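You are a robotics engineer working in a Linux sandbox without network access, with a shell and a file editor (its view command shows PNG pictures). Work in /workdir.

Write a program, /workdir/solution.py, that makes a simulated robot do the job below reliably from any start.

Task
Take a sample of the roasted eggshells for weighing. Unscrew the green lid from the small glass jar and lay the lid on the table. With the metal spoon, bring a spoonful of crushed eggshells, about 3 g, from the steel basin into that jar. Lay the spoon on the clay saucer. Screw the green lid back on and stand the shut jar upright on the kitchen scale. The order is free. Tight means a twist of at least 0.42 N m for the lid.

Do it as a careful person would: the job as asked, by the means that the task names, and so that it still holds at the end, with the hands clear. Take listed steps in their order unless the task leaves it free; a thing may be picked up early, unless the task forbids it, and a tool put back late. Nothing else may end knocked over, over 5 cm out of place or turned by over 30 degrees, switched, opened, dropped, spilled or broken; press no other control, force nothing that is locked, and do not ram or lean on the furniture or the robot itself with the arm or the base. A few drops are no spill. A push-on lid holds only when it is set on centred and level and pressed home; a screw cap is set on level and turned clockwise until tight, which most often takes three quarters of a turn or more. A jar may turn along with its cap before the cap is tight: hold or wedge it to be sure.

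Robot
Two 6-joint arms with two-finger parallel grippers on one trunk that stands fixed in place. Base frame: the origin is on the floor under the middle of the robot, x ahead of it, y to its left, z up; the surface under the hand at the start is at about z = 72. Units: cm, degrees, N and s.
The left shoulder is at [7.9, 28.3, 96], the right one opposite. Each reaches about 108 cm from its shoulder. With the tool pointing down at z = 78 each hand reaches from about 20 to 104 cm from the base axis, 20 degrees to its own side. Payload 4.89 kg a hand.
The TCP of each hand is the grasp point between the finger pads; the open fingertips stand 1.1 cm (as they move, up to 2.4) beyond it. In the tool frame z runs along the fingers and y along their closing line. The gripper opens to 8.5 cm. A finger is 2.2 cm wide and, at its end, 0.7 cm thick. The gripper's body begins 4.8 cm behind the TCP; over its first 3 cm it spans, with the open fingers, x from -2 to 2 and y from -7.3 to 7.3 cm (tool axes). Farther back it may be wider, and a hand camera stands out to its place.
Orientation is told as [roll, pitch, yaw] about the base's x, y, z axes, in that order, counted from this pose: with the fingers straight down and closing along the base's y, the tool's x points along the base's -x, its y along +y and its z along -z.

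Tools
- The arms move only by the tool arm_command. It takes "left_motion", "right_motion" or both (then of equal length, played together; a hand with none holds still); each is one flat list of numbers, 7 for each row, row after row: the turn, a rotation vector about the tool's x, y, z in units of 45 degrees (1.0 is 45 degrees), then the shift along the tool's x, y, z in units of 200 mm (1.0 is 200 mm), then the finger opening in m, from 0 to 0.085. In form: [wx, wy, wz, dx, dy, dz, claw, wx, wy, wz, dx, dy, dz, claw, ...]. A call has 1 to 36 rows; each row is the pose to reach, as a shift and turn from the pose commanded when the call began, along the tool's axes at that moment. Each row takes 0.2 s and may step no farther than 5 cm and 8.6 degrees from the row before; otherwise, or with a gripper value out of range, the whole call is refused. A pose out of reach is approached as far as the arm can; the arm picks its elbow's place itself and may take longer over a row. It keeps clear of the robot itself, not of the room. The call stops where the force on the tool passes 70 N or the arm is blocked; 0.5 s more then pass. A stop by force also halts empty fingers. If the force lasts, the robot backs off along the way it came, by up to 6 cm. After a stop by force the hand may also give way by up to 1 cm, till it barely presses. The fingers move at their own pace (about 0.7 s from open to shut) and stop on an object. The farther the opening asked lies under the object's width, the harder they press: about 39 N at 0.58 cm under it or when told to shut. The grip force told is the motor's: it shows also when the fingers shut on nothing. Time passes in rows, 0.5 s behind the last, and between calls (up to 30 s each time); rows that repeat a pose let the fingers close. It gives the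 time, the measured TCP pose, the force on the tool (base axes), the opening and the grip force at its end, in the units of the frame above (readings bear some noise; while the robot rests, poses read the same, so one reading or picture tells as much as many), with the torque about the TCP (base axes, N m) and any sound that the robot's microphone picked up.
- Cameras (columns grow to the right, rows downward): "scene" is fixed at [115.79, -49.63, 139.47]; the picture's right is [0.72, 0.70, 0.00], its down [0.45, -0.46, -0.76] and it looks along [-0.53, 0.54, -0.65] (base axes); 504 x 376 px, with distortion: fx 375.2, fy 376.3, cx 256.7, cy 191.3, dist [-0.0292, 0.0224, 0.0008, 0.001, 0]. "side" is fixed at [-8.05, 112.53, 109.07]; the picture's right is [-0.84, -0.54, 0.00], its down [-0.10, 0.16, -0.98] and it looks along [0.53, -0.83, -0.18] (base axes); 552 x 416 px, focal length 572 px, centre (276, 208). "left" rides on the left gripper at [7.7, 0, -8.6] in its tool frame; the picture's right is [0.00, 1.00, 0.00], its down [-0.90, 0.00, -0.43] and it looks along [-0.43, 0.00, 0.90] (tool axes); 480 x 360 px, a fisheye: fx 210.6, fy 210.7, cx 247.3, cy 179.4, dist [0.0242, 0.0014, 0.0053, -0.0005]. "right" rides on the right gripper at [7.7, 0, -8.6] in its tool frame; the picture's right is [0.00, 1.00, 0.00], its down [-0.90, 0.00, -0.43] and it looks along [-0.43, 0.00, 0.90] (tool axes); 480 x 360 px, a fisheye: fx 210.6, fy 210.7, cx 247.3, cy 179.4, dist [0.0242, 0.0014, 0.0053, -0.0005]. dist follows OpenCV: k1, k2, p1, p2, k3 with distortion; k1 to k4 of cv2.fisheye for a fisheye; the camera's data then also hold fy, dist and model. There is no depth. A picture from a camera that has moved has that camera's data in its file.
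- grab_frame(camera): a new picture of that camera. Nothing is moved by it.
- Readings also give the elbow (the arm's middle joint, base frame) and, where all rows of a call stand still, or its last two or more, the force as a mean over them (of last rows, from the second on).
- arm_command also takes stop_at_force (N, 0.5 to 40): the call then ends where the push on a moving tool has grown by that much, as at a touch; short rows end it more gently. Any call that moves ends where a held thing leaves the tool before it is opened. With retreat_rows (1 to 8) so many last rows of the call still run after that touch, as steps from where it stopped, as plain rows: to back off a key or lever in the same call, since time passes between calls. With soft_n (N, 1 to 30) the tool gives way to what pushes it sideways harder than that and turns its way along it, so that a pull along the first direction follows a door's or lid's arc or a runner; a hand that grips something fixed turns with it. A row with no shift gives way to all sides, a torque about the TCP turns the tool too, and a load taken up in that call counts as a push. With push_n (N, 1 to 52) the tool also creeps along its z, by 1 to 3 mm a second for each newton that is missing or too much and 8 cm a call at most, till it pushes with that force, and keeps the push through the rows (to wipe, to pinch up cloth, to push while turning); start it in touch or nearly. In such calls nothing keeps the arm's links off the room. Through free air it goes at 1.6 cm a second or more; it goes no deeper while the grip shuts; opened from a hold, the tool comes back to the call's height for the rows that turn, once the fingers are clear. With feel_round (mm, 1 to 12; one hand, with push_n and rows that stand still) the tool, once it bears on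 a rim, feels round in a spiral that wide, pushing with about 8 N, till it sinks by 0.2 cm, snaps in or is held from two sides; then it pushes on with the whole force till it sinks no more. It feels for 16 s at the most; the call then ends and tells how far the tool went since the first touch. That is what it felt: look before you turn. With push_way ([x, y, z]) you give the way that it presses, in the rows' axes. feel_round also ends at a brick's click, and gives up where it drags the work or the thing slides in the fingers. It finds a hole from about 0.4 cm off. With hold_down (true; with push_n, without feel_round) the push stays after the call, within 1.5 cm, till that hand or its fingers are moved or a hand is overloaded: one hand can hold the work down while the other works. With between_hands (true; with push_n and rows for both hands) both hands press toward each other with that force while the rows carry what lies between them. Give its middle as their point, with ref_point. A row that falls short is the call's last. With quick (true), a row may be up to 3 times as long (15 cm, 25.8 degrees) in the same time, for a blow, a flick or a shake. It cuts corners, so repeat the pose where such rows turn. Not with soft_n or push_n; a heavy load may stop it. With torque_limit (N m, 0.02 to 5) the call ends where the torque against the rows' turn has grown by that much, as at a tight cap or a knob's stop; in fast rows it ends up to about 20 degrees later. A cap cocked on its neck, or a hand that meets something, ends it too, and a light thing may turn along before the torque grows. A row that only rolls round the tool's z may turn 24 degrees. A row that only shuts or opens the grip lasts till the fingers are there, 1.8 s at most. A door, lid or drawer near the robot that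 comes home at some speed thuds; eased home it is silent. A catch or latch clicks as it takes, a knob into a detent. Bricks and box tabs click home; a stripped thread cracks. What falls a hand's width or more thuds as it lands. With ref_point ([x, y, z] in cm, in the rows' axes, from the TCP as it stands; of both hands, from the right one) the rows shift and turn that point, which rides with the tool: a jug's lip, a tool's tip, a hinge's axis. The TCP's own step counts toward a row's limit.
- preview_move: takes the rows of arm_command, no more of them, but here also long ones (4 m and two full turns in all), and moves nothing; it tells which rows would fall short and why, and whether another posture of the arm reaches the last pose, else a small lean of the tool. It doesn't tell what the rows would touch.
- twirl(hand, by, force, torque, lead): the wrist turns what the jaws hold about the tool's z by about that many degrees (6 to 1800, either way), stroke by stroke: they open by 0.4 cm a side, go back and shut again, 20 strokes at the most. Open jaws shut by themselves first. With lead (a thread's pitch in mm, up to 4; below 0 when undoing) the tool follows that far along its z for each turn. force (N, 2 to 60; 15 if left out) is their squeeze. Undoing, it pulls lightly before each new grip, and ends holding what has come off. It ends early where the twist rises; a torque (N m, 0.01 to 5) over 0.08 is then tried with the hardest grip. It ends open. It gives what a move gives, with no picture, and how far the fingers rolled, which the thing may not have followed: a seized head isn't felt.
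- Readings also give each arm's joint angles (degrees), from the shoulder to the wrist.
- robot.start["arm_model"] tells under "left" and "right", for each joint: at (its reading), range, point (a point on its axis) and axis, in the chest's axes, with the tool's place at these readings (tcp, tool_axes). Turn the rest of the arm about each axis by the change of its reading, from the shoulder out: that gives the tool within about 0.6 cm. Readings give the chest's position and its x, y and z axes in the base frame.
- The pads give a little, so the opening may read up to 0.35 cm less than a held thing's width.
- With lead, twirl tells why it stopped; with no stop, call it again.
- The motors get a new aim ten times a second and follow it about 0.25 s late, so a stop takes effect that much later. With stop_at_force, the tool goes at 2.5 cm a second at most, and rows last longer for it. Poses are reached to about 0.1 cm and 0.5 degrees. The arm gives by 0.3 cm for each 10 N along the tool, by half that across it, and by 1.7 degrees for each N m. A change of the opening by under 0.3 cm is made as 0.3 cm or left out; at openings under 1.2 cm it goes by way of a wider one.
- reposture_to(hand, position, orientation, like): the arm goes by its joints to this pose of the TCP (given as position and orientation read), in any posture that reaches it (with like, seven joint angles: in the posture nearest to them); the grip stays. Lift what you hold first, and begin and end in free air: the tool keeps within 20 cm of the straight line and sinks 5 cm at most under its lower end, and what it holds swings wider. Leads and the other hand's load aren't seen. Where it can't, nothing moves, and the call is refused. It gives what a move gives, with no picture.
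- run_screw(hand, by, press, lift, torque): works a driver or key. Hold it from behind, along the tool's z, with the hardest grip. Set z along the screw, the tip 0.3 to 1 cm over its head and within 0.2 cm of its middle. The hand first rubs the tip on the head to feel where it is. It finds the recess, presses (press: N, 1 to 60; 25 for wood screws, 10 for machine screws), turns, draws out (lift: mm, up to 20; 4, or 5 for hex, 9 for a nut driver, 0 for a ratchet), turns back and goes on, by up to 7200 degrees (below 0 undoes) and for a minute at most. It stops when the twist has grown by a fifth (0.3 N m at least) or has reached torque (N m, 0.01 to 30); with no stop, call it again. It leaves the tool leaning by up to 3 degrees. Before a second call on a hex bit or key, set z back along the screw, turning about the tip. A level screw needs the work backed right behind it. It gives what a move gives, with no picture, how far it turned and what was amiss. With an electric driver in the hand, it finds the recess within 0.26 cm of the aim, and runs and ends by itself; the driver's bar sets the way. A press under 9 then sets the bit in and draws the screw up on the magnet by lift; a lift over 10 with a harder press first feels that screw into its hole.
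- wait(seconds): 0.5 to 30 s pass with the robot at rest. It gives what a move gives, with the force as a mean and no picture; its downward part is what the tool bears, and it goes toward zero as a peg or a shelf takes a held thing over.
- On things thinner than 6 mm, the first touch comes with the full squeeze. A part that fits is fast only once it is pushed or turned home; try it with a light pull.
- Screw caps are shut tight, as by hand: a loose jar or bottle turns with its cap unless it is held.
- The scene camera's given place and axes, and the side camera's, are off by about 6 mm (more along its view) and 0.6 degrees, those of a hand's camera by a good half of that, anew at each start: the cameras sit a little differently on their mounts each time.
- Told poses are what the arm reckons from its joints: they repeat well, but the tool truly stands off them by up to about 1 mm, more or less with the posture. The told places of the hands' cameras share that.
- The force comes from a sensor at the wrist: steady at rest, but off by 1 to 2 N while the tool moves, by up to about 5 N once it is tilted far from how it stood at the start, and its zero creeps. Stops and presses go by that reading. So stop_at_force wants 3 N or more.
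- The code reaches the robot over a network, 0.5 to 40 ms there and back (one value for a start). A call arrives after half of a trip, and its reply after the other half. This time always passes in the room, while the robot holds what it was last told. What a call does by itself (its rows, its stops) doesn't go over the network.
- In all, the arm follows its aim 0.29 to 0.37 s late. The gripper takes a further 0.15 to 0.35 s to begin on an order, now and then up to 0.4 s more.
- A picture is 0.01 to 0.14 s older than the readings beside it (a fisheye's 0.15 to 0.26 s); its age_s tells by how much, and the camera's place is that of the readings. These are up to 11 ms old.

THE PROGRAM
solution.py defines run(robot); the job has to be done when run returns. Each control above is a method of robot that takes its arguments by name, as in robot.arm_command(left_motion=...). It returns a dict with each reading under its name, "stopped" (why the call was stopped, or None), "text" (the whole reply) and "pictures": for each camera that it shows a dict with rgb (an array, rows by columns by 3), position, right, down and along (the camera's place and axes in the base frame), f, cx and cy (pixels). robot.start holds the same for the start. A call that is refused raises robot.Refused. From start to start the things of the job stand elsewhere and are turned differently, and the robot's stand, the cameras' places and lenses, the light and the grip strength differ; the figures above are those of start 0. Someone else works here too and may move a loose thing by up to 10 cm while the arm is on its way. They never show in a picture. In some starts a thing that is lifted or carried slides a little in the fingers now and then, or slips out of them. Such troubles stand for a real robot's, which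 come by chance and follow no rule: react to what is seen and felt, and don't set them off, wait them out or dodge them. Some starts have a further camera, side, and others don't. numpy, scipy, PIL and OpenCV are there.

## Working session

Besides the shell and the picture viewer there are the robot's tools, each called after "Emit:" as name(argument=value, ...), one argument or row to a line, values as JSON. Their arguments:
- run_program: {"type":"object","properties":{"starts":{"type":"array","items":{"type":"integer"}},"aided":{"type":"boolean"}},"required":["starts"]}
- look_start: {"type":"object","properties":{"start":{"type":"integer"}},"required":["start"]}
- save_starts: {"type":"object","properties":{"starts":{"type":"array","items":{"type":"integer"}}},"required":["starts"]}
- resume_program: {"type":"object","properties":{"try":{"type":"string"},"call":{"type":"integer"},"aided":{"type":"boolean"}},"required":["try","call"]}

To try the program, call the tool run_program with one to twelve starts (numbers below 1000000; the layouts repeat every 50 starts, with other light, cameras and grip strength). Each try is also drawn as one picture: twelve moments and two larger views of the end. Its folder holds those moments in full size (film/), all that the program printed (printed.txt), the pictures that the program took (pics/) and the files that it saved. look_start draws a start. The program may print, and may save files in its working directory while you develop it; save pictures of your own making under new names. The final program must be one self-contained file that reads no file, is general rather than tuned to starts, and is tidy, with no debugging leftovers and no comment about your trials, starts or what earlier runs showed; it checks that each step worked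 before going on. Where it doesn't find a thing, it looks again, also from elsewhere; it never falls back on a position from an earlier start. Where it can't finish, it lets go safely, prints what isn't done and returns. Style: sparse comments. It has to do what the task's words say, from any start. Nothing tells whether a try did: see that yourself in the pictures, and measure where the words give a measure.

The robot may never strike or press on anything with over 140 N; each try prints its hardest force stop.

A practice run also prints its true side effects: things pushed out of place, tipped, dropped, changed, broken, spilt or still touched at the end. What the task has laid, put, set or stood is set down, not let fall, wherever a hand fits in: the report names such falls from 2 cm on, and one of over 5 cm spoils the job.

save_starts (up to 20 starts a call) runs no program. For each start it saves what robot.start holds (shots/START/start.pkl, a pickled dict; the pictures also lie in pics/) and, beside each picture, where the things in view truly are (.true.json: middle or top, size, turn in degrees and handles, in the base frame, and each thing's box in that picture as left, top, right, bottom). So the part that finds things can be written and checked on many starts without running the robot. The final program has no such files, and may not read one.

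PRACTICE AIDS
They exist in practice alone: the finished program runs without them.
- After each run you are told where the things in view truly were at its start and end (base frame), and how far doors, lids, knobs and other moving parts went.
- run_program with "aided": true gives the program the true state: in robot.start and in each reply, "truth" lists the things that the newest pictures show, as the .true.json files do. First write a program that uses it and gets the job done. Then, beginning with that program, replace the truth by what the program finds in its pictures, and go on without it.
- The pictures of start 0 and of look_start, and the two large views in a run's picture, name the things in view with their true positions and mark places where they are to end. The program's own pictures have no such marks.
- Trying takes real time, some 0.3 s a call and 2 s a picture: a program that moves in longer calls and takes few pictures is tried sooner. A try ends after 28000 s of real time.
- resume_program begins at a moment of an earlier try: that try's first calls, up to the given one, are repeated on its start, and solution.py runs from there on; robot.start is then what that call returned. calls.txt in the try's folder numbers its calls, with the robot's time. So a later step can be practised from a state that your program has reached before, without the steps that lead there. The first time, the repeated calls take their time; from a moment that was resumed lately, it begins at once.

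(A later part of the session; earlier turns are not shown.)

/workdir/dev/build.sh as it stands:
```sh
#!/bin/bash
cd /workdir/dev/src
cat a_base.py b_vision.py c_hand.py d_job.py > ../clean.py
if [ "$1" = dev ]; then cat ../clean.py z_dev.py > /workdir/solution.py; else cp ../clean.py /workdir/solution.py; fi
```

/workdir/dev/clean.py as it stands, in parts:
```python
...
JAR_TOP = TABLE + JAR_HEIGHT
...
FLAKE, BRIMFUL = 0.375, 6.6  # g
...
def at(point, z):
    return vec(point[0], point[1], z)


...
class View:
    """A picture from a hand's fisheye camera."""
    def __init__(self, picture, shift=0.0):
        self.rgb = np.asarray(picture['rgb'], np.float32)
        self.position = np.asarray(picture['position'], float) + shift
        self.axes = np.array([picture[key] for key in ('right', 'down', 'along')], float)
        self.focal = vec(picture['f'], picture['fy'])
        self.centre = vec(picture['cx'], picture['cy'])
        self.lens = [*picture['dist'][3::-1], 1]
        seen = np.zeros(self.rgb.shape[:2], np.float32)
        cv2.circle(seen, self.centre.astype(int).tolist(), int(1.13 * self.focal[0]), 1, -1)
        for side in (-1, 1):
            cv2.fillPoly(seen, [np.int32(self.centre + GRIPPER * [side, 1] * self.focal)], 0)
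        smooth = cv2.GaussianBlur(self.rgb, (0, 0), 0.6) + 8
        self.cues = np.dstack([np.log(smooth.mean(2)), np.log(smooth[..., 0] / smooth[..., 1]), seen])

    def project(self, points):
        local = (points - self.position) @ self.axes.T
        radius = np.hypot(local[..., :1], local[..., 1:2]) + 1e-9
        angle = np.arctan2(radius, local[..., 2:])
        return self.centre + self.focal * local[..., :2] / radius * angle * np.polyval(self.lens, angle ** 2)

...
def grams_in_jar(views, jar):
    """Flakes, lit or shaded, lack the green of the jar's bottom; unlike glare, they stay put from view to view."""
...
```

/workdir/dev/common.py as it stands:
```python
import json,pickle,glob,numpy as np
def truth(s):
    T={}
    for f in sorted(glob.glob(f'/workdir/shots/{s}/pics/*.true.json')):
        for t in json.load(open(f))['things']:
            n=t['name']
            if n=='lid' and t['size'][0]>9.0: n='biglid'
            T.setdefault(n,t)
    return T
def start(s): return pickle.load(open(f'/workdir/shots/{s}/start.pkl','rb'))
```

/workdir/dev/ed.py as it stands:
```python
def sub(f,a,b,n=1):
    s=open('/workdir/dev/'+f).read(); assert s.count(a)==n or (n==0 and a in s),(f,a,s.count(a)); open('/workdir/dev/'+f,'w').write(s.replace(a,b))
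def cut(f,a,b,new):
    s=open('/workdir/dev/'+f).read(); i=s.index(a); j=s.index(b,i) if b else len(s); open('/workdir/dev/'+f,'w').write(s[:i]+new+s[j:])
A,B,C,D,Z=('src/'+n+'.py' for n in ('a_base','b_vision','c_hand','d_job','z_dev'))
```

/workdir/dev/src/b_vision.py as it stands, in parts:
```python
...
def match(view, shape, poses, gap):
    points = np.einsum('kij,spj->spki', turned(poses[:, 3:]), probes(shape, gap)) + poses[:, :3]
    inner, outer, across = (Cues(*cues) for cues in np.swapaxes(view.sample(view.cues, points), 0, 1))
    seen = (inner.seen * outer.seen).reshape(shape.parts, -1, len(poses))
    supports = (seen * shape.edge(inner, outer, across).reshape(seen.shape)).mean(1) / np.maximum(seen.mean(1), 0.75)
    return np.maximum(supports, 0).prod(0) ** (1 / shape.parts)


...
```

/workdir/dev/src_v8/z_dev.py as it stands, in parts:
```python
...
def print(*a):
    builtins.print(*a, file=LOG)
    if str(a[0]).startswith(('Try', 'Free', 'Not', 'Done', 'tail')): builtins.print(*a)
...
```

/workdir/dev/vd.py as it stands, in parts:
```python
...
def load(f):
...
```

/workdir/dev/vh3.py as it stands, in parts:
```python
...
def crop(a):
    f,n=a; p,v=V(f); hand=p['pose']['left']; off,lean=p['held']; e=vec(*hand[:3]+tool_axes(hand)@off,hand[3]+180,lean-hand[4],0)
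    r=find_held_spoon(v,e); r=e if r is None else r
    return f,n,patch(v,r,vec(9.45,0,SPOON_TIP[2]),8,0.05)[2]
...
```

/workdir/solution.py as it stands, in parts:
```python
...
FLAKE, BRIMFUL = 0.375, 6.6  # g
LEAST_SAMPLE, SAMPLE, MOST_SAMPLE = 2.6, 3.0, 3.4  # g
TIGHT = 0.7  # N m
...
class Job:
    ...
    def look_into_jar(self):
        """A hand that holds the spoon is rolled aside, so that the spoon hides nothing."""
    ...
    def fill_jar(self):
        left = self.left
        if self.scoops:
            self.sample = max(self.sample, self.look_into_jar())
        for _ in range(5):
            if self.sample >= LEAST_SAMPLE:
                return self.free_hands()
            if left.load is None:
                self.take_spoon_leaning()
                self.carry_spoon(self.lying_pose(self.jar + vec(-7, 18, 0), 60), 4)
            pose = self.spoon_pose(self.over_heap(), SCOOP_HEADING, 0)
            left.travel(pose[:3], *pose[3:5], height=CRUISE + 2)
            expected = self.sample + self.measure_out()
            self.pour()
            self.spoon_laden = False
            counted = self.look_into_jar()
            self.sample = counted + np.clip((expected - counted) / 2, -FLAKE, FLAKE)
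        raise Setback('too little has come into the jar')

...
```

```bash
cd /workdir/dev; ./build.sh; ./lg 030_start49 0 75 | cut -c1-170 | grep -v 'w 8\.[45]' | grep -v 'w 2\.[34]' | head -36; ./sm 030 40
```

```text
 FIND spoon [59.46 45.48 72. ] yaw 82.6 score 0.30 z 72.00 TRUE [59.68 45.63 72.9 ] yaw 82.0 tilt 14 ERR [-0.23 -0.15]
 FIND spoon [59.71 45.76 72. ] yaw 84.0 score 0.44 z 72.00 TRUE [59.68 45.63 72.9 ] yaw 82.0 tilt 14 ERR [0.02 0.13]
11 drag_spoon t 259.8 l [60.71 54.83 88.1] [-0.1 29.8 159.7] F [-1.0 0.4 -0.3] Tz 0.03 w 0.0 36.1
12 drag_spoon t 265.0 l [60.7 55.09 76.98] [-0.2 29.8 159.7] F [-1.6 0.7 0.5] Tz 0.03 w 0.0 36.0
13 drag_spoon t 267.4 l [60.69 55.09 75.07] [-0.2 29.8 159.7] F [-0.7 0.2 0.9] Tz 0.04 w 0.0 36.7 !! [TOUCH]
14 drag_spoon t 272.1 l [49.5 59.21 74.81] [-0.3 30.1 159.7] F [1.0 -0.5 4.7] Tz 0.01 w 0.0 35.4
15 drag_spoon t 273.8 l [49.47 59.27 87.88] [0.3 30.0 160.1] F [-1.2 0.5 0.7] Tz 0.02 w 0.0 36.2
 FIND spoon [49.82 49.14 72. ] yaw 81.0 score 0.29 z 72.00 TRUE [49.58 49.43 72.9 ] yaw 82.0 tilt 0 ERR [ 0.24 -0.29]
 FIND spoon [49.63 49.69 72. ] yaw 80.6 score 0.35 z 72.00 TRUE [49.58 49.43 72.9 ] yaw 82.0 tilt 0 ERR [0.05 0.26]
 FIND spoon [49.67 49.66 72. ] yaw 80.9 score 0.36 z 72.00 TRUE [49.58 49.43 72.9 ] yaw 82.0 tilt 0 ERR [0.09 0.23]
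31 take_spoon t 297.9 l [49.56 49.64 78.46] [-0.4 -0.4 -99.3] F [0.4 0.1 0.6] Tz 0.03 w 0.0 35.7
32 take_spoon t 299.1 l [48.84 44.71 77.04] [-0.4 -0.3 -99.3] F [0.2 0.3 0.6] Tz 0.04 w 0.0 36.5
33 take_spoon t 301.7 l [48.86 44.64 74.63] [-0.4 -0.3 -99.3] F [0.7 0.2 0.5] Tz 0.04 w 0.0 34.5 !! [TOUCH]
34 take_spoon t 302.6 l [48.74 44.67 76.96] [-0.2 -0.3 -99.3] F [0.3 0.5 -0.2] Tz 0.01 w 0.0 36.1
 FIND spoon [49.64 49.6 72. ] yaw 80.9 score 0.35 z 72.00 TRUE [49.58 49.43 72.9 ] yaw 82.0 tilt 0 ERR [0.06 0.17]
44 take_spoon t 318.7 l [49.54 49.5 74.43] [-0.2 -0.3 -98.8] F [0.4 0.1 0.3] Tz 0.03 w 1.05 44.6
45 take_spoon t 320.0 l [49.48 49.5 78.42] [-0.2 -0.4 -98.8] F [0.6 -0.1 -0.3] Tz 0.03 w 1.05 44.6
46 carry_spoon t 321.4 l [49.32 44.88 76.49] [-0.3 -0.3 -104.9] F [0.8 0.2 -0.1] Tz 0.04 w 0.0 36.3 !! ['stopped in row 4 (left hand): the held thing left the tool; the c
Trying to fill: the left arm stopped: stopped in row 4 (left hand): the held thing left the tool; the commanded pose is now the measured one.
48 free_hands t 323.8 l [49.32 44.9 76.47] [-0.2 -0.3 -104.9] F [1.1 0.5 0.3] Tz 0.04 w 1.47 0.0
49 free_hands t 325.3 l [49.29 44.89 88.08] [-0.2 -0.3 -104.9] F [0.2 -0.2 -0.2] Tz 0.01 w 1.47 0.1
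 FIND spoon [49.35 45.2 72. ] yaw 72.4 score 0.42 z 72.00 TRUE [49.32 45.26 72.9 ] yaw 71.0 tilt 14 ERR [ 0.03 -0.06]
 FIND spoon [49.42 45.18 72. ] yaw 72.0 score 0.47 z 72.00 TRUE [49.32 45.26 72.9 ] yaw 71.0 tilt 14 ERR [ 0.09 -0.08]
61 take_spoon t 339.9 l [49.32 45.26 78.47] [0.2 30.2 -107.5] F [-0.1 0.5 -0.2] Tz 0.03 w 0.0 36.0
62 take_spoon t 341.1 l [47.82 40.5 77.0] [0.2 30.3 -107.5] F [0.3 0.6 -0.7] Tz 0.07 w 0.0 36.0
63 take_spoon t 343.6 l [47.84 40.5 74.82] [0.2 30.2 -107.5] F [0.9 0.9 0.3] Tz 0.07 w 0.0 34.8 !! [TOUCH]
64 take_spoon t 344.5 l [47.8 40.49 76.95] [0.2 30.2 -107.5] F [-0.1 0.8 -0.4] Tz 0.02 w 0.0 36.3
 FIND spoon [49.59 45.22 72. ] yaw 71.3 score 0.46 z 72.00 TRUE [49.52 45.26 72.9 ] yaw 71.0 tilt 0 ERR [ 0.07 -0.05]
74 take_spoon t 360.2 l [49.55 45.28 74.66] [0.0 30.1 -108.7] F [0.7 0.7 -0.7] Tz 0.09 w 0.92 44.9
75 take_spoon t 361.5 l [49.57 45.29 78.72] [0.0 30.0 -108.7] F [0.4 0.2 -1.5] Tz 0.06 w 0.92 44.7
== 030_start49: [46 fill: the left arm stopped: stopped in r] s0.0(1.10) s8.6(1.10) JAR=8.0@92 [230 Done []] 
```

```bash
cd /workdir/dev; python - <<'EOF'
import glob,re,numpy as np
n=0
for f in sorted(glob.glob('/workdir/runs/0[012]*_start*/log.txt')):
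    last={};out=[];slip=False;n+=1;laid=None
    for l in open(f):
        m=re.match(r'(\d+) (\S*) ',l)
        if m: c,who=m[1],m[2]
        m=re.match(r'\d+ \S*(lay_lid|lay_spoon|carry_jar) t \S+ \w \[([^\]]*)\]',l)
        if m: last['spoon' if m[1]=='lay_spoon' else 'lid']=np.array(eval(m[2]))
        if 'left the tool' in l: last={}
        m=re.match(r'\s+FIND (lid|spoon|plant saucer) \[([^\]]*)\]',l)
        if m:
            p=np.array(m[2].split(),float); q=last.get(m[1])
            if q is not None and abs(p[2]-q[2])<4 and 4.5<np.hypot(*(p-q)[:2])<12: out.append(f'{m[1]}@{c} z{p[2]:.0f} {(p-q)[:2].round()}')
            last[m[1]]=p
    if out: print(f[14:-8],*out[:3])
print(n)
EOF
```

```text
014_start3 spoon@119 z72 [-2.  9.]
015_start17 spoon@166 z72 [ 4. -4.]
015_start18 spoon@29 z72 [-4. -6.]
015_start5 spoon@304 z72 [4. 7.]
016_start19 spoon@252 z72 [-1.  6.]
016_start27 spoon@272 z72 [-4.  3.]
016_start68 spoon@48 z72 [-4. -6.]
017_start10 spoon@140 z72 [-5.  2.]
017_start33 spoon@267 z72 [-4.  6.]
017_start57 spoon@218 z72 [-0. -6.]
018_start56 spoon@134 z72 [ 4. -6.]
018_start86 spoon@132 z72 [ 4. -6.]
019_start108 spoon@45 z72 [-4.  6.]
019_start118 spoon@142 z72 [ 6. -7.]
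020_start168 spoon@169 z72 [-2. -9.]
022_start120 spoon@138 z72 [-2.  5.]
026_start158 spoon@45 z72 [ 7. -6.]
026_start159 spoon@57 z72 [3. 8.]
026_start207 spoon@132 z72 [6. 4.]
026_start80 spoon@295 z72 [1. 7.]
029_start49 spoon@22 z72 [-8.  2.] spoon@35 z72 [ 3. -9.] spoon@48 z72 [7. 3.]
110
```

```bash
cd /workdir/dev; cat > vjc.py <<'EOF'
# jar looks of clean runs: python vjc.py 027 40 44
import sys,glob,json,cv2,numpy as np
from clean import *
ims=[]
for s in sys.argv[2:]:
    V=[]
    for f in sorted(glob.glob(f'/workdir/runs/{sys.argv[1]}_start{s}/pics/*_left.json')):
        d=json.load(open(f))
        if d['along'][2]<-0.92 and abs(d['position'][2]-100.1)<0.35:
            d['rgb']=cv2.imread(f[:-4]+'png')[:,:,::-1]; V.append(View(d))
    for a,b in zip(V[::2],V[1::2]):
        jar=at((a.position+b.position)/2,JAR_TOP); g=grams_in_jar([a,b],jar)
        u,v=a.project(at(jar,73)).astype(int)
        im=cv2.resize(a.rgb[v-40:v+40,u-40:u+40,::-1].astype(np.uint8),(240,240),interpolation=cv2.INTER_CUBIC)
        cv2.putText(im,f'{s}: {g and g/FLAKE}',(3,18),0,.6,(0,255,255),2); ims.append(im)
while len(ims)%5: ims.append(ims[0]*0)
cv2.imwrite('m.png',np.vstack([np.hstack(ims[i:i+5]) for i in range(0,len(ims),5)]))
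EOF
python vjc.py 027 40 44 45
```

```text
(no output)
```

View /workdir/dev/m.png

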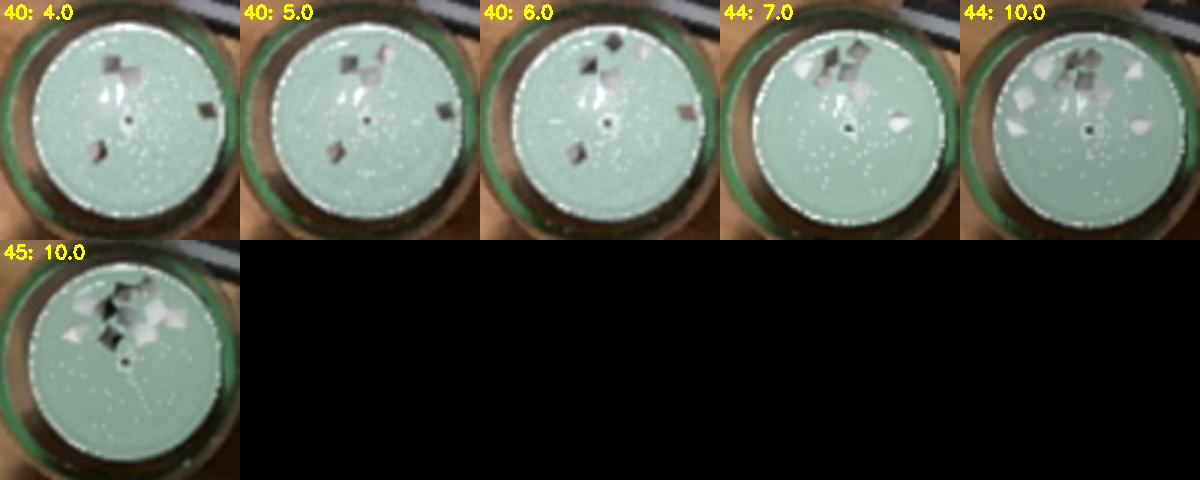

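```bash
cd /workdir/dev; cat > e30.py <<'EOF'
from ed import *
sub(D, '''            counted = self.look_into_jar()
            self.sample = counted + np.clip((expected - counted) / 2, -FLAKE, FLAKE)
''', '''            self.sample = 0.75 * self.look_into_jar() + 0.25 * expected
''')
sub(A, '= 2.6, 3.0, 3.4', '= 2.45, 3.0, 3.4')
EOF
python e30.py; ./build.sh dev; python mock.py 'range(3)' 0 2>&1 | tail -3; ./build.sh; rm -rf src_v9; cp -r src src_v9; awk 'length>120' ../solution.py; grep -n 'is_clear\|over_handle\|slide_spoon' ../solution.py; wc -l ../solution.py
```

```text
0 t 350 calls 326 pics 44 ['Done.']
1 t 352 calls 330 pics 45 ['Done.']
2 t 479 calls 413 pics 60 ['Done.']
1136 ../solution.py
```

Emit:
run_program(
  starts=[90,91,93,94,96,97,98,99,258,318],
)

```text
start 90: the program ran to its end; ended at 491 s after 354 calls; force stops 0; side effects: none; picture: runs/031_start90/film.png
truly, at the start (base frame, cm): sample jar middle [49.8, -7.8, 77.4], turned -153.0 degrees; spoon middle [38.9, 17.1, 72.9], turned -37.0 degrees; steel basin middle [80.0, 30.0, 77.3], turned -90.0 degrees; plant saucer middle [47.9, -39.2, 73.4], turned -45.0 degrees; kitchen scale pan top [73.3, -26.5, 73.8], turned -88.0 degrees; kitchen scale tare button middle [63.1, -32.3, 73.9], slid to -0.0 (shut 0.0, open 0.2); blue canister cap middle [80.8, 7.6, 90.7], turned -87.0 degrees; hand scoop middle [71.5, -43.5, 74.1], turned -4.0 degrees; kitchen scale middle [71.5, -26.5, 72.9], turned -88.0 degrees; lid middle [49.8, -7.8, 82.4], turned -153.0 degrees; measuring jug middle [70.0, -60.0, 79.2], turned -110.0 degrees; lid middle [96.5, -30.0, 88.4], turned -105.0 degrees; plastic canister middle [81.2, 0.0, 81.9], turned -87.0 degrees; small batch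 jar middle [96.5, -30.0, 80.4], turned -105.0 degrees
truly, at the end (base frame, cm): sample jar middle [73.0, -26.4, 79.2], turned -153.0 degrees; spoon middle [44.8, -38.0, 74.6], turned -18.0 degrees; steel basin middle [80.0, 30.0, 77.3], turned -90.0 degrees; plant saucer middle [47.9, -39.2, 73.4], turned -45.0 degrees; kitchen scale pan top [73.3, -26.5, 73.8], turned -88.0 degrees; kitchen scale tare button middle [63.1, -32.3, 73.9], slid to -0.0 (shut 0.0, open 0.2); lid middle [73.0, -26.4, 84.2], turned -13.0 degrees; measuring jug middle [70.0, -60.0, 79.2], turned -110.0 degrees; hand scoop middle [71.5, -43.5, 74.1], turned -4.0 degrees; kitchen scale middle [71.5, -26.5, 72.9], turned -88.0 degrees
truly, parts that move: kitchen scale tare button slides from 0 (shut) to 2 (open) mm: -0 at the start, -0 to -0 on the way, -0 at the end
Done.

start 91: the program ran to its end; ended at 685 s after 472 calls; force stops 0; side effects: none; picture: runs/031_start91/film.png
truly, at the start (base frame, cm): sample jar middle [42.0, 11.5, 77.4], turned -69.0 degrees; spoon middle [38.7, 38.7, 72.9], turned -81.0 degrees; steel basin middle [85.0, 25.0, 77.3], turned -90.0 degrees; plant saucer middle [49.1, -20.8, 73.4], turned -161.0 degrees; kitchen scale pan top [78.3, -31.5, 73.8], turned -88.0 degrees; lid middle [42.0, 11.5, 82.4], turned -69.0 degrees; white bottle cap middle [88.1, 54.3, 109.9], turned -46.0 degrees; big vinegar bottle middle [88.1, 54.3, 91.3], turned -46.0 degrees; blue canister cap middle [85.8, 2.6, 90.7], turned -87.0 degrees; plastic canister middle [86.2, -5.0, 81.9], turned -87.0 degrees; funnel middle [97.1, 28.6, 84.3], turned -115.0 degrees; kitchen scale tare button middle [68.1, -37.3, 73.9], slid to -0.0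 (shut 0.0, open 0.2); kitchen scale middle [76.5, -31.5, 72.9], turned -88.0 degrees
truly, at the end (base frame, cm): sample jar middle [78.1, -31.5, 79.2], turned -70.0 degrees; spoon middle [45.9, -20.2, 74.6], turned -11.0 degrees; steel basin middle [85.0, 25.0, 77.3], turned -90.0 degrees; plant saucer middle [49.1, -20.8, 73.4], turned -161.0 degrees; kitchen scale pan top [78.3, -31.5, 73.8], turned -88.0 degrees; kitchen scale tare button middle [68.1, -37.3, 73.9], slid to -0.0 (shut 0.0, open 0.2); measuring jug middle [75.0, -65.0, 79.2], turned -110.0 degrees; lid middle [78.1, -31.5, 84.2], turned 70.0 degrees; kitchen scale middle [76.5, -31.5, 72.9], turned -88.0 degrees; hand scoop middle [76.5, -48.5, 74.1], turned -4.0 degrees
truly, parts that move: kitchen scale tare button slides from 0 (shut) to 2 (open) mm: -0 at the start, -0 to -0 on the way, -0 at the end
Trying to spoon the sample into the jar: the left arm stopped: stopped in row 28 (left hand): the held thing left the tool; the commanded pose is now the measured one.
Trying to spoon the sample into the jar: the spoon has slipped.
Done.

start 93: the program ran to its end; ended at 676 s after 486 calls; force stops 0; side effects: none; picture: runs/031_start93/film.png
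truly, at the start (base frame, cm): sample jar middle [51.6, 7.2, 77.4], turned -101.0 degrees; spoon middle [42.4, 46.1, 72.9], turned -86.0 degrees; steel basin middle [85.0, 30.0, 77.3], turned -90.0 degrees; plant saucer middle [43.7, -39.4, 73.4], turned -154.0 degrees; kitchen scale pan top [78.3, -26.5, 73.8], turned -88.0 degrees; blue canister cap middle [85.8, 7.6, 90.7], turned -87.0 degrees; white bottle cap middle [88.1, 59.3, 109.9], turned -46.0 degrees; funnel middle [97.1, 33.6, 84.3], turned -115.0 degrees; lid middle [51.6, 7.2, 82.4], turned -101.0 degrees; kitchen scale tare button middle [68.1, -32.3, 73.9], slid to -0.0 (shut 0.0, open 0.2); big vinegar bottle middle [88.1, 59.3, 91.3], turned -46.0 degrees; kitchen scale middle [76.5, -26.5, 72.9], turned -88.0 degrees; plastic canister middle [86.2, 0.0, 81.9], turned -87.0 degrees; hand scoop middle [76.5, -43.5, 74.1], turned -4.0 degrees
truly, at the end (base frame, cm): sample jar middle [78.5, -26.9, 79.2], turned -101.0 degrees; spoon middle [40.9, -37.4, 74.6], turned -35.0 degrees; steel basin middle [85.0, 30.0, 77.3], turned -90.0 degrees; plant saucer middle [43.7, -39.4, 73.4], turned -154.0 degrees; kitchen scale pan top [78.3, -26.5, 73.8], turned -88.0 degrees; kitchen scale tare button middle [68.1, -32.3, 73.9], slid to -0.0 (shut 0.0, open 0.2); measuring jug middle [75.0, -60.0, 79.2], turned -110.0 degrees; lid middle [78.5, -26.9, 84.2], turned 39.0 degrees; hand scoop middle [76.5, -43.5, 74.1], turned -4.0 degrees; kitchen scale middle [76.5, -26.5, 72.9], turned -88.0 degrees
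truly, parts that move: kitchen scale tare button slides from 0 (shut) to 2 (open) mm: -0 at the start, -0 to -0 on the way, -0 at the end
Trying to spoon the sample into the jar: the left arm stopped: stopped in row 25 (left hand): the held thing left the tool; the commanded pose is now the measured one.
Trying to spoon the sample into the jar: the spoon has turned in the fingers.
Done.

start 94: the program ran to its end; ended at 580 s after 399 calls; force stops 0; side effects: none; picture: runs/031_start94/film.png
truly, at the start (base frame, cm): sample jar middle [62.9, 6.0, 77.4], turned 132.0 degrees; spoon middle [47.4, 56.7, 72.9], turned 103.0 degrees; steel basin middle [80.0, 35.0, 77.3], turned -90.0 degrees; plant saucer middle [37.9, -19.8, 73.4], turned 22.0 degrees; kitchen scale pan top [73.3, -21.5, 73.8], turned -88.0 degrees; lid middle [62.9, 6.0, 82.4], turned 132.0 degrees; blue canister cap middle [80.8, 12.6, 90.7], turned -87.0 degrees; plastic canister middle [81.2, 5.0, 81.9], turned -87.0 degrees; kitchen scale tare button middle [63.1, -27.3, 73.9], slid to -0.0 (shut 0.0, open 0.2); kitchen scale middle [71.5, -21.5, 72.9], turned -88.0 degrees; white bottle cap middle [83.1, 64.3, 109.9], turned -46.0 degrees; funnel middle [92.1, 38.6, 84.3], turned -115.0 degrees; big vinegar bottle middle [83.1, 64.3, 91.3], turned -46.0 degrees
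truly, at the end (base frame, cm): sample jar middle [73.2, -21.4, 79.2], turned 136.0 degrees; spoon middle [34.9, -19.1, 74.6], turned -17.0 degrees; steel basin middle [80.0, 35.0, 77.3], turned -90.0 degrees; plant saucer middle [37.9, -19.8, 73.4], turned 22.0 degrees; kitchen scale pan top [73.3, -21.5, 73.8], turned -88.0 degrees; measuring jug middle [70.0, -55.0, 79.2], turned -110.0 degrees; kitchen scale tare button middle [63.1, -27.3, 73.9], slid to -0.0 (shut 0.0, open 0.2); lid middle [73.2, -21.4, 84.2], turned -84.0 degrees; kitchen scale middle [71.5, -21.5, 72.9], turned -88.0 degrees
truly, parts that move: kitchen scale tare button slides from 0 (shut) to 2 (open) mm: -0 at the start, -0 to -0 on the way, -0 at the end
Trying to spoon the sample into the jar: the spoon has slipped.
Done.

start 96: the program ran to its end; ended at 591 s after 437 calls; force stops 0; side effects: none; picture: runs/031_start96/film.png
truly, at the start (base frame, cm): sample jar middle [69.0, 4.2, 77.4], turned 170.0 degrees; spoon middle [55.4, 31.7, 72.9], turned 5.0 degrees; steel basin middle [85.0, 30.0, 77.3], turned -90.0 degrees; plant saucer middle [46.9, -2.3, 73.4], turned -58.0 degrees; kitchen scale pan top [78.3, -26.5, 73.8], turned -88.0 degrees; funnel middle [97.1, 33.6, 84.3], turned -115.0 degrees; blue canister cap middle [85.8, 7.6, 90.7], turned -87.0 degrees; kitchen scale tare button middle [68.1, -32.3, 73.9], slid to -0.0 (shut 0.0, open 0.2); lid middle [69.0, 4.2, 82.4], turned 170.0 degrees; big vinegar bottle middle [88.1, 59.3, 91.3], turned -46.0 degrees; kitchen scale middle [76.5, -26.5, 72.9], turned -88.0 degrees; plastic canister middle [86.2, 0.0, 81.9], turned -87.0 degrees; hand scoop middle [76.5, -43.5, 74.1], turned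 -4.0 degrees
truly, at the end (base frame, cm): sample jar middle [78.1, -26.5, 79.2], turned 170.0 degrees; spoon middle [43.3, -2.0, 74.6], turned -2.0 degrees; steel basin middle [85.0, 30.0, 77.3], turned -90.0 degrees; plant saucer middle [46.9, -2.3, 73.4], turned -58.0 degrees; kitchen scale pan top [78.3, -26.5, 73.8], turned -88.0 degrees; measuring jug middle [75.0, -60.0, 79.2], turned -110.0 degrees; lid middle [78.1, -26.5, 84.2], turned -49.0 degrees; blue canister cap middle [85.8, 7.6, 90.7], turned -87.0 degrees; kitchen scale tare button middle [68.1, -32.3, 73.9], slid to -0.0 (shut 0.0, open 0.2); plastic canister middle [86.2, 0.0, 81.9], turned -87.0 degrees
truly, parts that move: kitchen scale tare button slides from 0 (shut) to 2 (open) mm: -0 at the start, -0 to -0 on the way, -0 at the end
Trying to make room beside the basin: the left arm stopped: stopped in row 5 (left hand): the held thing left the tool; the commanded pose is now the measured one.
Trying to spoon the sample into the jar: the left arm stopped: stopped in row 3 (left hand): the held thing left the tool; the commanded pose is now the measured one.
Trying to stand the jar on the scale: the right arm stopped: stopped in row 6 (right hand): the held thing left the tool; the commanded pose is now the measured one.
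Done.

start 97: the program ran to its end; ended at 511 s after 356 calls; force stops 0; side effects: none; picture: runs/031_start97/film.png
truly, at the start (base frame, cm): sample jar middle [42.2, 5.4, 77.4], turned -25.0 degrees; spoon middle [38.2, 38.0, 72.9], turned 74.0 degrees; steel basin middle [80.0, 30.0, 77.3], turned -90.0 degrees; plant saucer middle [40.6, -23.7, 73.4], turned -35.0 degrees; kitchen scale pan top [73.3, -26.5, 73.8], turned -88.0 degrees; kitchen scale tare button middle [63.1, -32.3, 73.9], slid to -0.0 (shut 0.0, open 0.2); kitchen scale middle [71.5, -26.5, 72.9], turned -88.0 degrees; plastic canister middle [81.2, 0.0, 81.9], turned -87.0 degrees; blue canister cap middle [80.8, 7.6, 90.7], turned -87.0 degrees; lid middle [42.2, 5.4, 82.4], turned -25.0 degrees; funnel middle [92.1, 33.6, 84.3], turned -115.0 degrees; big vinegar bottle middle [83.1, 59.3, 91.3], turned -46.0 degrees; white bottle cap middle [83.1, 59.3, 109.9], turned -46.0 degrees; hand scoop middle [71.5, -43.5, 74.1], turned -4.0 degrees; lid middle [96.5, -30.0, 88.4], turned -105.0 degrees; small batch jar middle [96.5, -30.0, 80.4], turned -105.0 degrees
truly, at the end (base frame, cm): sample jar middle [72.8, -27.0, 79.2], turned -25.0 degrees; spoon middle [37.4, -22.3, 74.6], turned -18.0 degrees; steel basin middle [80.0, 30.0, 77.3], turned -90.0 degrees; plant saucer middle [40.6, -23.7, 73.4], turned -35.0 degrees; kitchen scale pan top [73.3, -26.5, 73.8], turned -88.0 degrees; measuring jug middle [70.0, -60.0, 79.2], turned -110.0 degrees; kitchen scale tare button middle [63.1, -32.3, 73.9], slid to -0.0 (shut 0.0, open 0.2); lid middle [72.8, -27.0, 84.2], turned 115.0 degrees; kitchen scale middle [71.5, -26.5, 72.9], turned -88.0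 degrees; hand scoop middle [71.5, -43.5, 74.1], turned -4.0 degrees
truly, parts that move: kitchen scale tare button slides from 0 (shut) to 2 (open) mm: -0 at the start, -0 to -0 on the way, -0 at the end
Done.

start 98: the program ran to its end; ended at 495 s after 344 calls; force stops 0; side effects: none; picture: runs/031_start98/film.png
truly, at the start (base frame, cm): sample jar middle [45.0, -1.0, 77.4], turned -157.0 degrees; spoon middle [56.7, 21.5, 72.9], turned -103.0 degrees; steel basin middle [85.0, 30.0, 77.3], turned -90.0 degrees; plant saucer middle [53.5, -25.0, 73.4], turned 71.0 degrees; kitchen scale pan top [78.3, -26.5, 73.8], turned -88.0 degrees; blue canister cap middle [85.8, 7.6, 90.7], turned -87.0 degrees; kitchen scale tare button middle [68.1, -32.3, 73.9], slid to -0.0 (shut 0.0, open 0.2); kitchen scale middle [76.5, -26.5, 72.9], turned -88.0 degrees; hand scoop middle [76.5, -43.5, 74.1], turned -4.0 degrees; lid middle [101.5, -30.0, 88.4], turned -105.0 degrees; funnel middle [97.1, 33.6, 84.3], turned -115.0 degrees; plastic canister middle [86.2, 0.0, 81.9], turned -87.0 degrees; lid middle [45.0, -1.0, 82.4], turned -157.0 degrees; small batch jar middle [101.5, -30.0, 80.4], turned -105.0 degrees; white bottle cap middle [88.1, 59.3, 109.9], turned -46.0 degrees; measuring jug middle [75.0, -60.0, 79.2], turned -110.0 degrees
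truly, at the end (base frame, cm): sample jar middle [78.1, -26.5, 79.2], turned -161.0 degrees; spoon middle [49.8, -24.5, 74.6], turned -10.0 degrees; steel basin middle [85.0, 30.0, 77.3], turned -90.0 degrees; plant saucer middle [53.5, -25.0, 73.4], turned 71.0 degrees; kitchen scale pan top [78.3, -26.5, 73.8], turned -88.0 degrees; kitchen scale tare button middle [68.1, -32.3, 73.9], slid to -0.0 (shut 0.0, open 0.2); lid middle [78.1, -26.5, 84.2], turned -9.0 degrees; kitchen scale middle [76.5, -26.5, 72.9], turned -88.0 degrees; measuring jug middle [75.0, -60.0, 79.2], turned -110.0 degrees; hand scoop middle [76.5, -43.5, 74.1], turned -4.0 degrees
truly, parts that move: kitchen scale tare button slides from 0 (shut) to 2 (open) mm: -0 at the start, -0 to -0 on the way, -0 at the end
Done.

start 99: the program ran to its end; ended at 525 s after 374 calls; force stops 0; side effects: none; picture: runs/031_start99/film.png
truly, at the start (base frame, cm): sample jar middle [48.6, 28.6, 77.4], turned 147.0 degrees; spoon middle [39.4, 50.8, 72.9], turned -18.0 degrees; steel basin middle [80.0, 35.0, 77.3], turned -90.0 degrees; plant saucer middle [44.0, 5.5, 73.4], turned 143.0 degrees; kitchen scale pan top [73.3, -21.5, 73.8], turned -88.0 degrees; lid middle [48.6, 28.6, 82.4], turned 147.0 degrees; blue canister cap middle [80.8, 12.6, 90.7], turned -87.0 degrees; big vinegar bottle middle [83.1, 64.3, 91.3], turned -46.0 degrees; white bottle cap middle [83.1, 64.3, 109.9], turned -46.0 degrees; plastic canister middle [81.2, 5.0, 81.9], turned -87.0 degrees; funnel middle [92.1, 38.6, 84.3], turned -115.0 degrees; kitchen scale middle [71.5, -21.5, 72.9], turned -88.0 degrees; kitchen scale tare button middle [63.1, -27.3, 73.9], slid to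 -0.0 (shut 0.0, open 0.2); orange beaker middle [71.0, 85.0, 77.8], turned -90.0 degrees
truly, at the end (base frame, cm): sample jar middle [72.8, -21.6, 79.2], turned 139.0 degrees; spoon middle [40.7, 5.5, 74.6], turned 1.0 degrees; steel basin middle [80.0, 35.0, 77.3], turned -90.0 degrees; plant saucer middle [44.0, 5.5, 73.4], turned 143.0 degrees; kitchen scale pan top [73.3, -21.5, 73.8], turned -88.0 degrees; measuring jug middle [70.0, -55.0, 79.2], turned -110.0 degrees; blue canister cap middle [80.8, 12.6, 90.7], turned -87.0 degrees; plastic canister middle [81.2, 5.0, 81.9], turned -87.0 degrees; lid middle [72.8, -21.6, 84.2], turned -79.0 degrees
truly, parts that move: kitchen scale tare button slides from 0 (shut) to 2 (open) mm: -0 at the start, -0 to -0 on the way, -0 at the end
Done.

start 258: the program ran to its end; ended at 534 s after 389 calls; force stops 0; side effects: none; picture: runs/031_start258/film.png
truly, at the start (base frame, cm): sample jar middle [31.1, 6.3, 77.4], turned -130.0 degrees; spoon middle [41.3, 23.5, 72.9], turned 83.0 degrees; steel basin middle [75.0, 35.0, 77.3], turned -90.0 degrees; plant saucer middle [36.1, -33.1, 73.4], turned -133.0 degrees; kitchen scale pan top [68.3, -21.5, 73.8], turned -88.0 degrees; blue canister cap middle [75.8, 12.6, 90.7], turned -87.0 degrees; kitchen scale tare button middle [58.1, -27.3, 73.9], slid to -0.0 (shut 0.0, open 0.2); funnel middle [87.1, 38.6, 84.3], turned -115.0 degrees; kitchen scale middle [66.5, -21.5, 72.9], turned -88.0 degrees; plastic canister middle [76.2, 5.0, 81.9], turned -87.0 degrees; lid middle [31.1, 6.3, 82.4], turned -130.0 degrees; hand scoop middle [66.5, -38.5, 74.1], turned -4.0 degrees; white bottle cap middle [78.1, 64.3, 109.9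], turned -46.0 degrees; big vinegar bottle middle [78.1, 64.3, 91.3], turned -46.0 degrees; lid middle [91.5, -25.0, 88.4], turned -105.0 degrees; small batch jar middle [91.5, -25.0, 80.4], turned -105.0 degrees
truly, at the end (base frame, cm): sample jar middle [68.3, -21.3, 79.2], turned -125.0 degrees; spoon middle [36.6, -29.8, 74.6], turned -99.0 degrees; steel basin middle [75.0, 35.0, 77.3], turned -90.0 degrees; plant saucer middle [36.1, -33.1, 73.4], turned -133.0 degrees; kitchen scale pan top [68.3, -21.5, 73.8], turned -88.0 degrees; kitchen scale tare button middle [58.1, -27.3, 73.9], slid to -0.0 (shut 0.0, open 0.2); measuring jug middle [65.0, -55.0, 79.2], turned -110.0 degrees; lid middle [68.3, -21.3, 84.2], turned 18.0 degrees; hand scoop middle [66.5, -38.5, 74.1], turned -4.0 degrees; kitchen scale middle [66.5, -21.5, 72.9], turned -88.0 degrees
truly, parts that move: kitchen scale tare button slides from 0 (shut) to 2 (open) mm: -0 at the start, -0 to -0 on the way, -0 at the end
Trying to lay the spoon on the saucer: the left arm stopped: it fell short.
Done.

start 318: the program ran to its end; ended at 979 s after 654 calls; force stops 0; side effects: none; picture: runs/031_start318/film.png
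truly, at the start (base frame, cm): sample jar middle [55.3, 19.7, 77.4], turned 87.0 degrees; spoon middle [35.1, 6.8, 72.9], turned 55.0 degrees; steel basin middle [80.0, 25.0, 77.3], turned -90.0 degrees; plant saucer middle [40.8, -41.2, 73.4], turned 62.0 degrees; kitchen scale pan top [73.3, -31.5, 73.8], turned -88.0 degrees; lid middle [55.3, 19.7, 82.4], turned 87.0 degrees; blue canister cap middle [80.8, 2.6, 90.7], turned -87.0 degrees; funnel middle [92.1, 28.6, 84.3], turned -115.0 degrees; kitchen scale middle [71.5, -31.5, 72.9], turned -88.0 degrees; kitchen scale tare button middle [63.1, -37.3, 73.9], slid to -0.0 (shut 0.0, open 0.2); lid middle [96.5, -35.0, 88.4], turned -105.0 degrees; plastic canister middle [81.2, -5.0, 81.9], turned -87.0 degrees; hand scoop middle [71.5, -48.5, 74.1], turned -4.0 degrees; big vinegar bottle middle [83.1, 54.3, 91.3], turned -46.0 degrees; small batch jar middle [96.5, -35.0, 80.4], turned -105.0 degrees; measuring jug middle [70.0, -65.0, 79.2], turned -110.0 degrees
truly, at the end (base frame, cm): sample jar middle [73.3, -31.9, 79.2], turned 85.0 degrees; spoon middle [41.3, -37.8, 74.6], turned -97.0 degrees; steel basin middle [80.0, 25.0, 77.3], turned -90.0 degrees; plant saucer middle [40.8, -41.2, 73.4], turned 62.0 degrees; kitchen scale pan top [73.3, -31.5, 73.8], turned -88.0 degrees; kitchen scale tare button middle [63.1, -37.3, 73.9], slid to -0.0 (shut 0.0, open 0.2); measuring jug middle [70.0, -65.0, 79.2], turned -110.0 degrees; lid middle [73.3, -31.9, 84.2], turned -129.0 degrees; kitchen scale middle [71.5, -31.5, 72.9], turned -88.0 degrees; hand scoop middle [71.5, -48.5, 74.1], turned -4.0 degrees
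truly, parts that move: kitchen scale tare button slides from 0 (shut) to 2 (open) mm: -0 at the start, -0 to -0 on the way, -0 at the end
Trying to spoon the sample into the jar: the spoon has turned in the fingers.
Trying to spoon the sample into the jar: the spoon has turned in the fingers.
Trying to spoon the sample into the jar: the spoon has turned in the fingers.
Trying to stand the jar on the scale: the right arm stopped: stopped in row 9 (right hand): the held thing left the tool; the commanded pose is now the measured one.
Done.
```

```bash
cd /workdir/dev; cmp /workdir/dev/clean.py /workdir/solution.py && echo same; cat > /tmp/mm.py <<'E'
import glob
from PIL import Image, ImageDraw
S=[90,91,93,94,96,97,98,99,258,318]
W,H=380,400
m=Image.new('RGB',(W*5,H*2))
for i,s in enumerate(S):
    f=sorted(glob.glob(f'/workdir/runs/031_start{s}/pics/*right.png'))[-1]
    im=Image.open(f).convert('RGB').crop((150,90,340,290)).rotate(180).resize((W,H),Image.LANCZOS)
    ImageDraw.Draw(im).text((5,5),str(s),fill=(255,0,0))
    m.paste(im,((i%5)*W,(i//5)*H))
m.save('m2.png')
E
python /tmp/mm.py; for s in 90 91 93 94 96 97 98 99 258 318; do echo "== $s"; head -20 /workdir/runs/031_start$s/printed.txt; done
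```

```text
same
== 90
Done.
== 91
Trying to spoon the sample into the jar: the left arm stopped: stopped in row 28 (left hand): the held thing left the tool; the commanded pose is now the measured one.
Trying to spoon the sample into the jar: the spoon has slipped.
Done.
== 93
Trying to spoon the sample into the jar: the left arm stopped: stopped in row 25 (left hand): the held thing left the tool; the commanded pose is now the measured one.
Trying to spoon the sample into the jar: the spoon has turned in the fingers.
Done.
== 94
Trying to spoon the sample into the jar: the spoon has slipped.
Done.
== 96
Trying to make room beside the basin: the left arm stopped: stopped in row 5 (left hand): the held thing left the tool; the commanded pose is now the measured one.
Trying to spoon the sample into the jar: the left arm stopped: stopped in row 3 (left hand): the held thing left the tool; the commanded pose is now the measured one.
Trying to stand the jar on the scale: the right arm stopped: stopped in row 6 (right hand): the held thing left the tool; the commanded pose is now the measured one.
Done.
== 97
Done.
== 98
Done.
== 99
Done.
== 258
Trying to lay the spoon on the saucer: the left arm stopped: it fell short.
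Done.
== 318
Trying to spoon the sample into the jar: the spoon has turned in the fingers.
Trying to spoon the sample into the jar: the spoon has turned in the fingers.
Trying to spoon the sample into the jar: the spoon has turned in the fingers.
Trying to stand the jar on the scale: the right arm stopped: stopped in row 9 (right hand): the held thing left the tool; the commanded pose is now the measured one.
Done.
```

View /workdir/dev/m2.png

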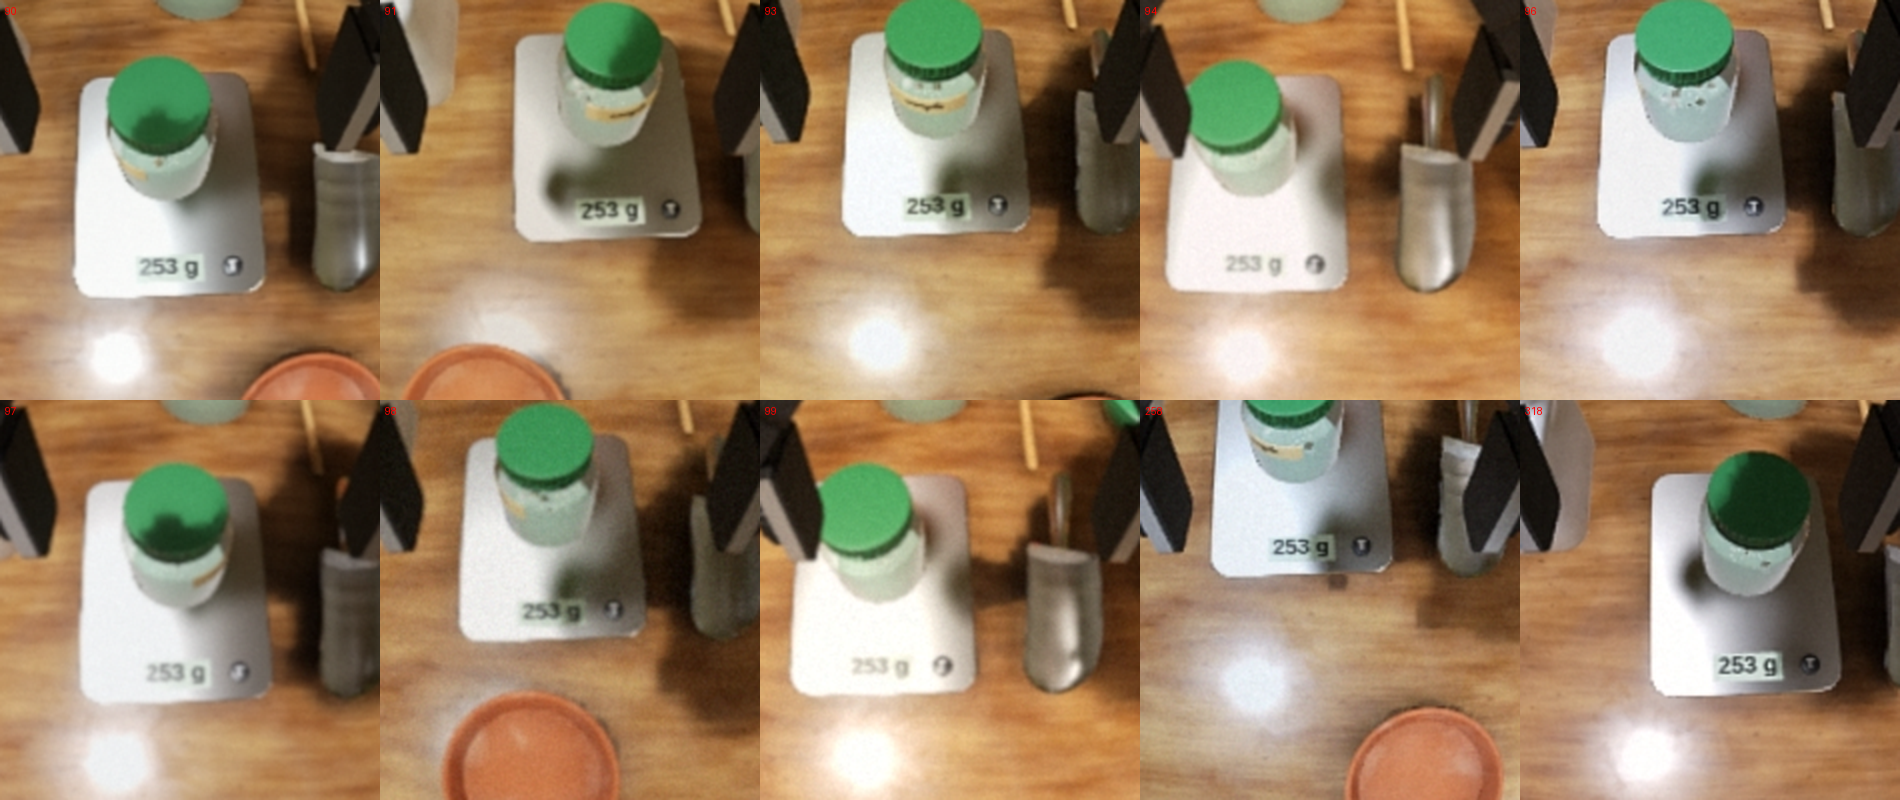

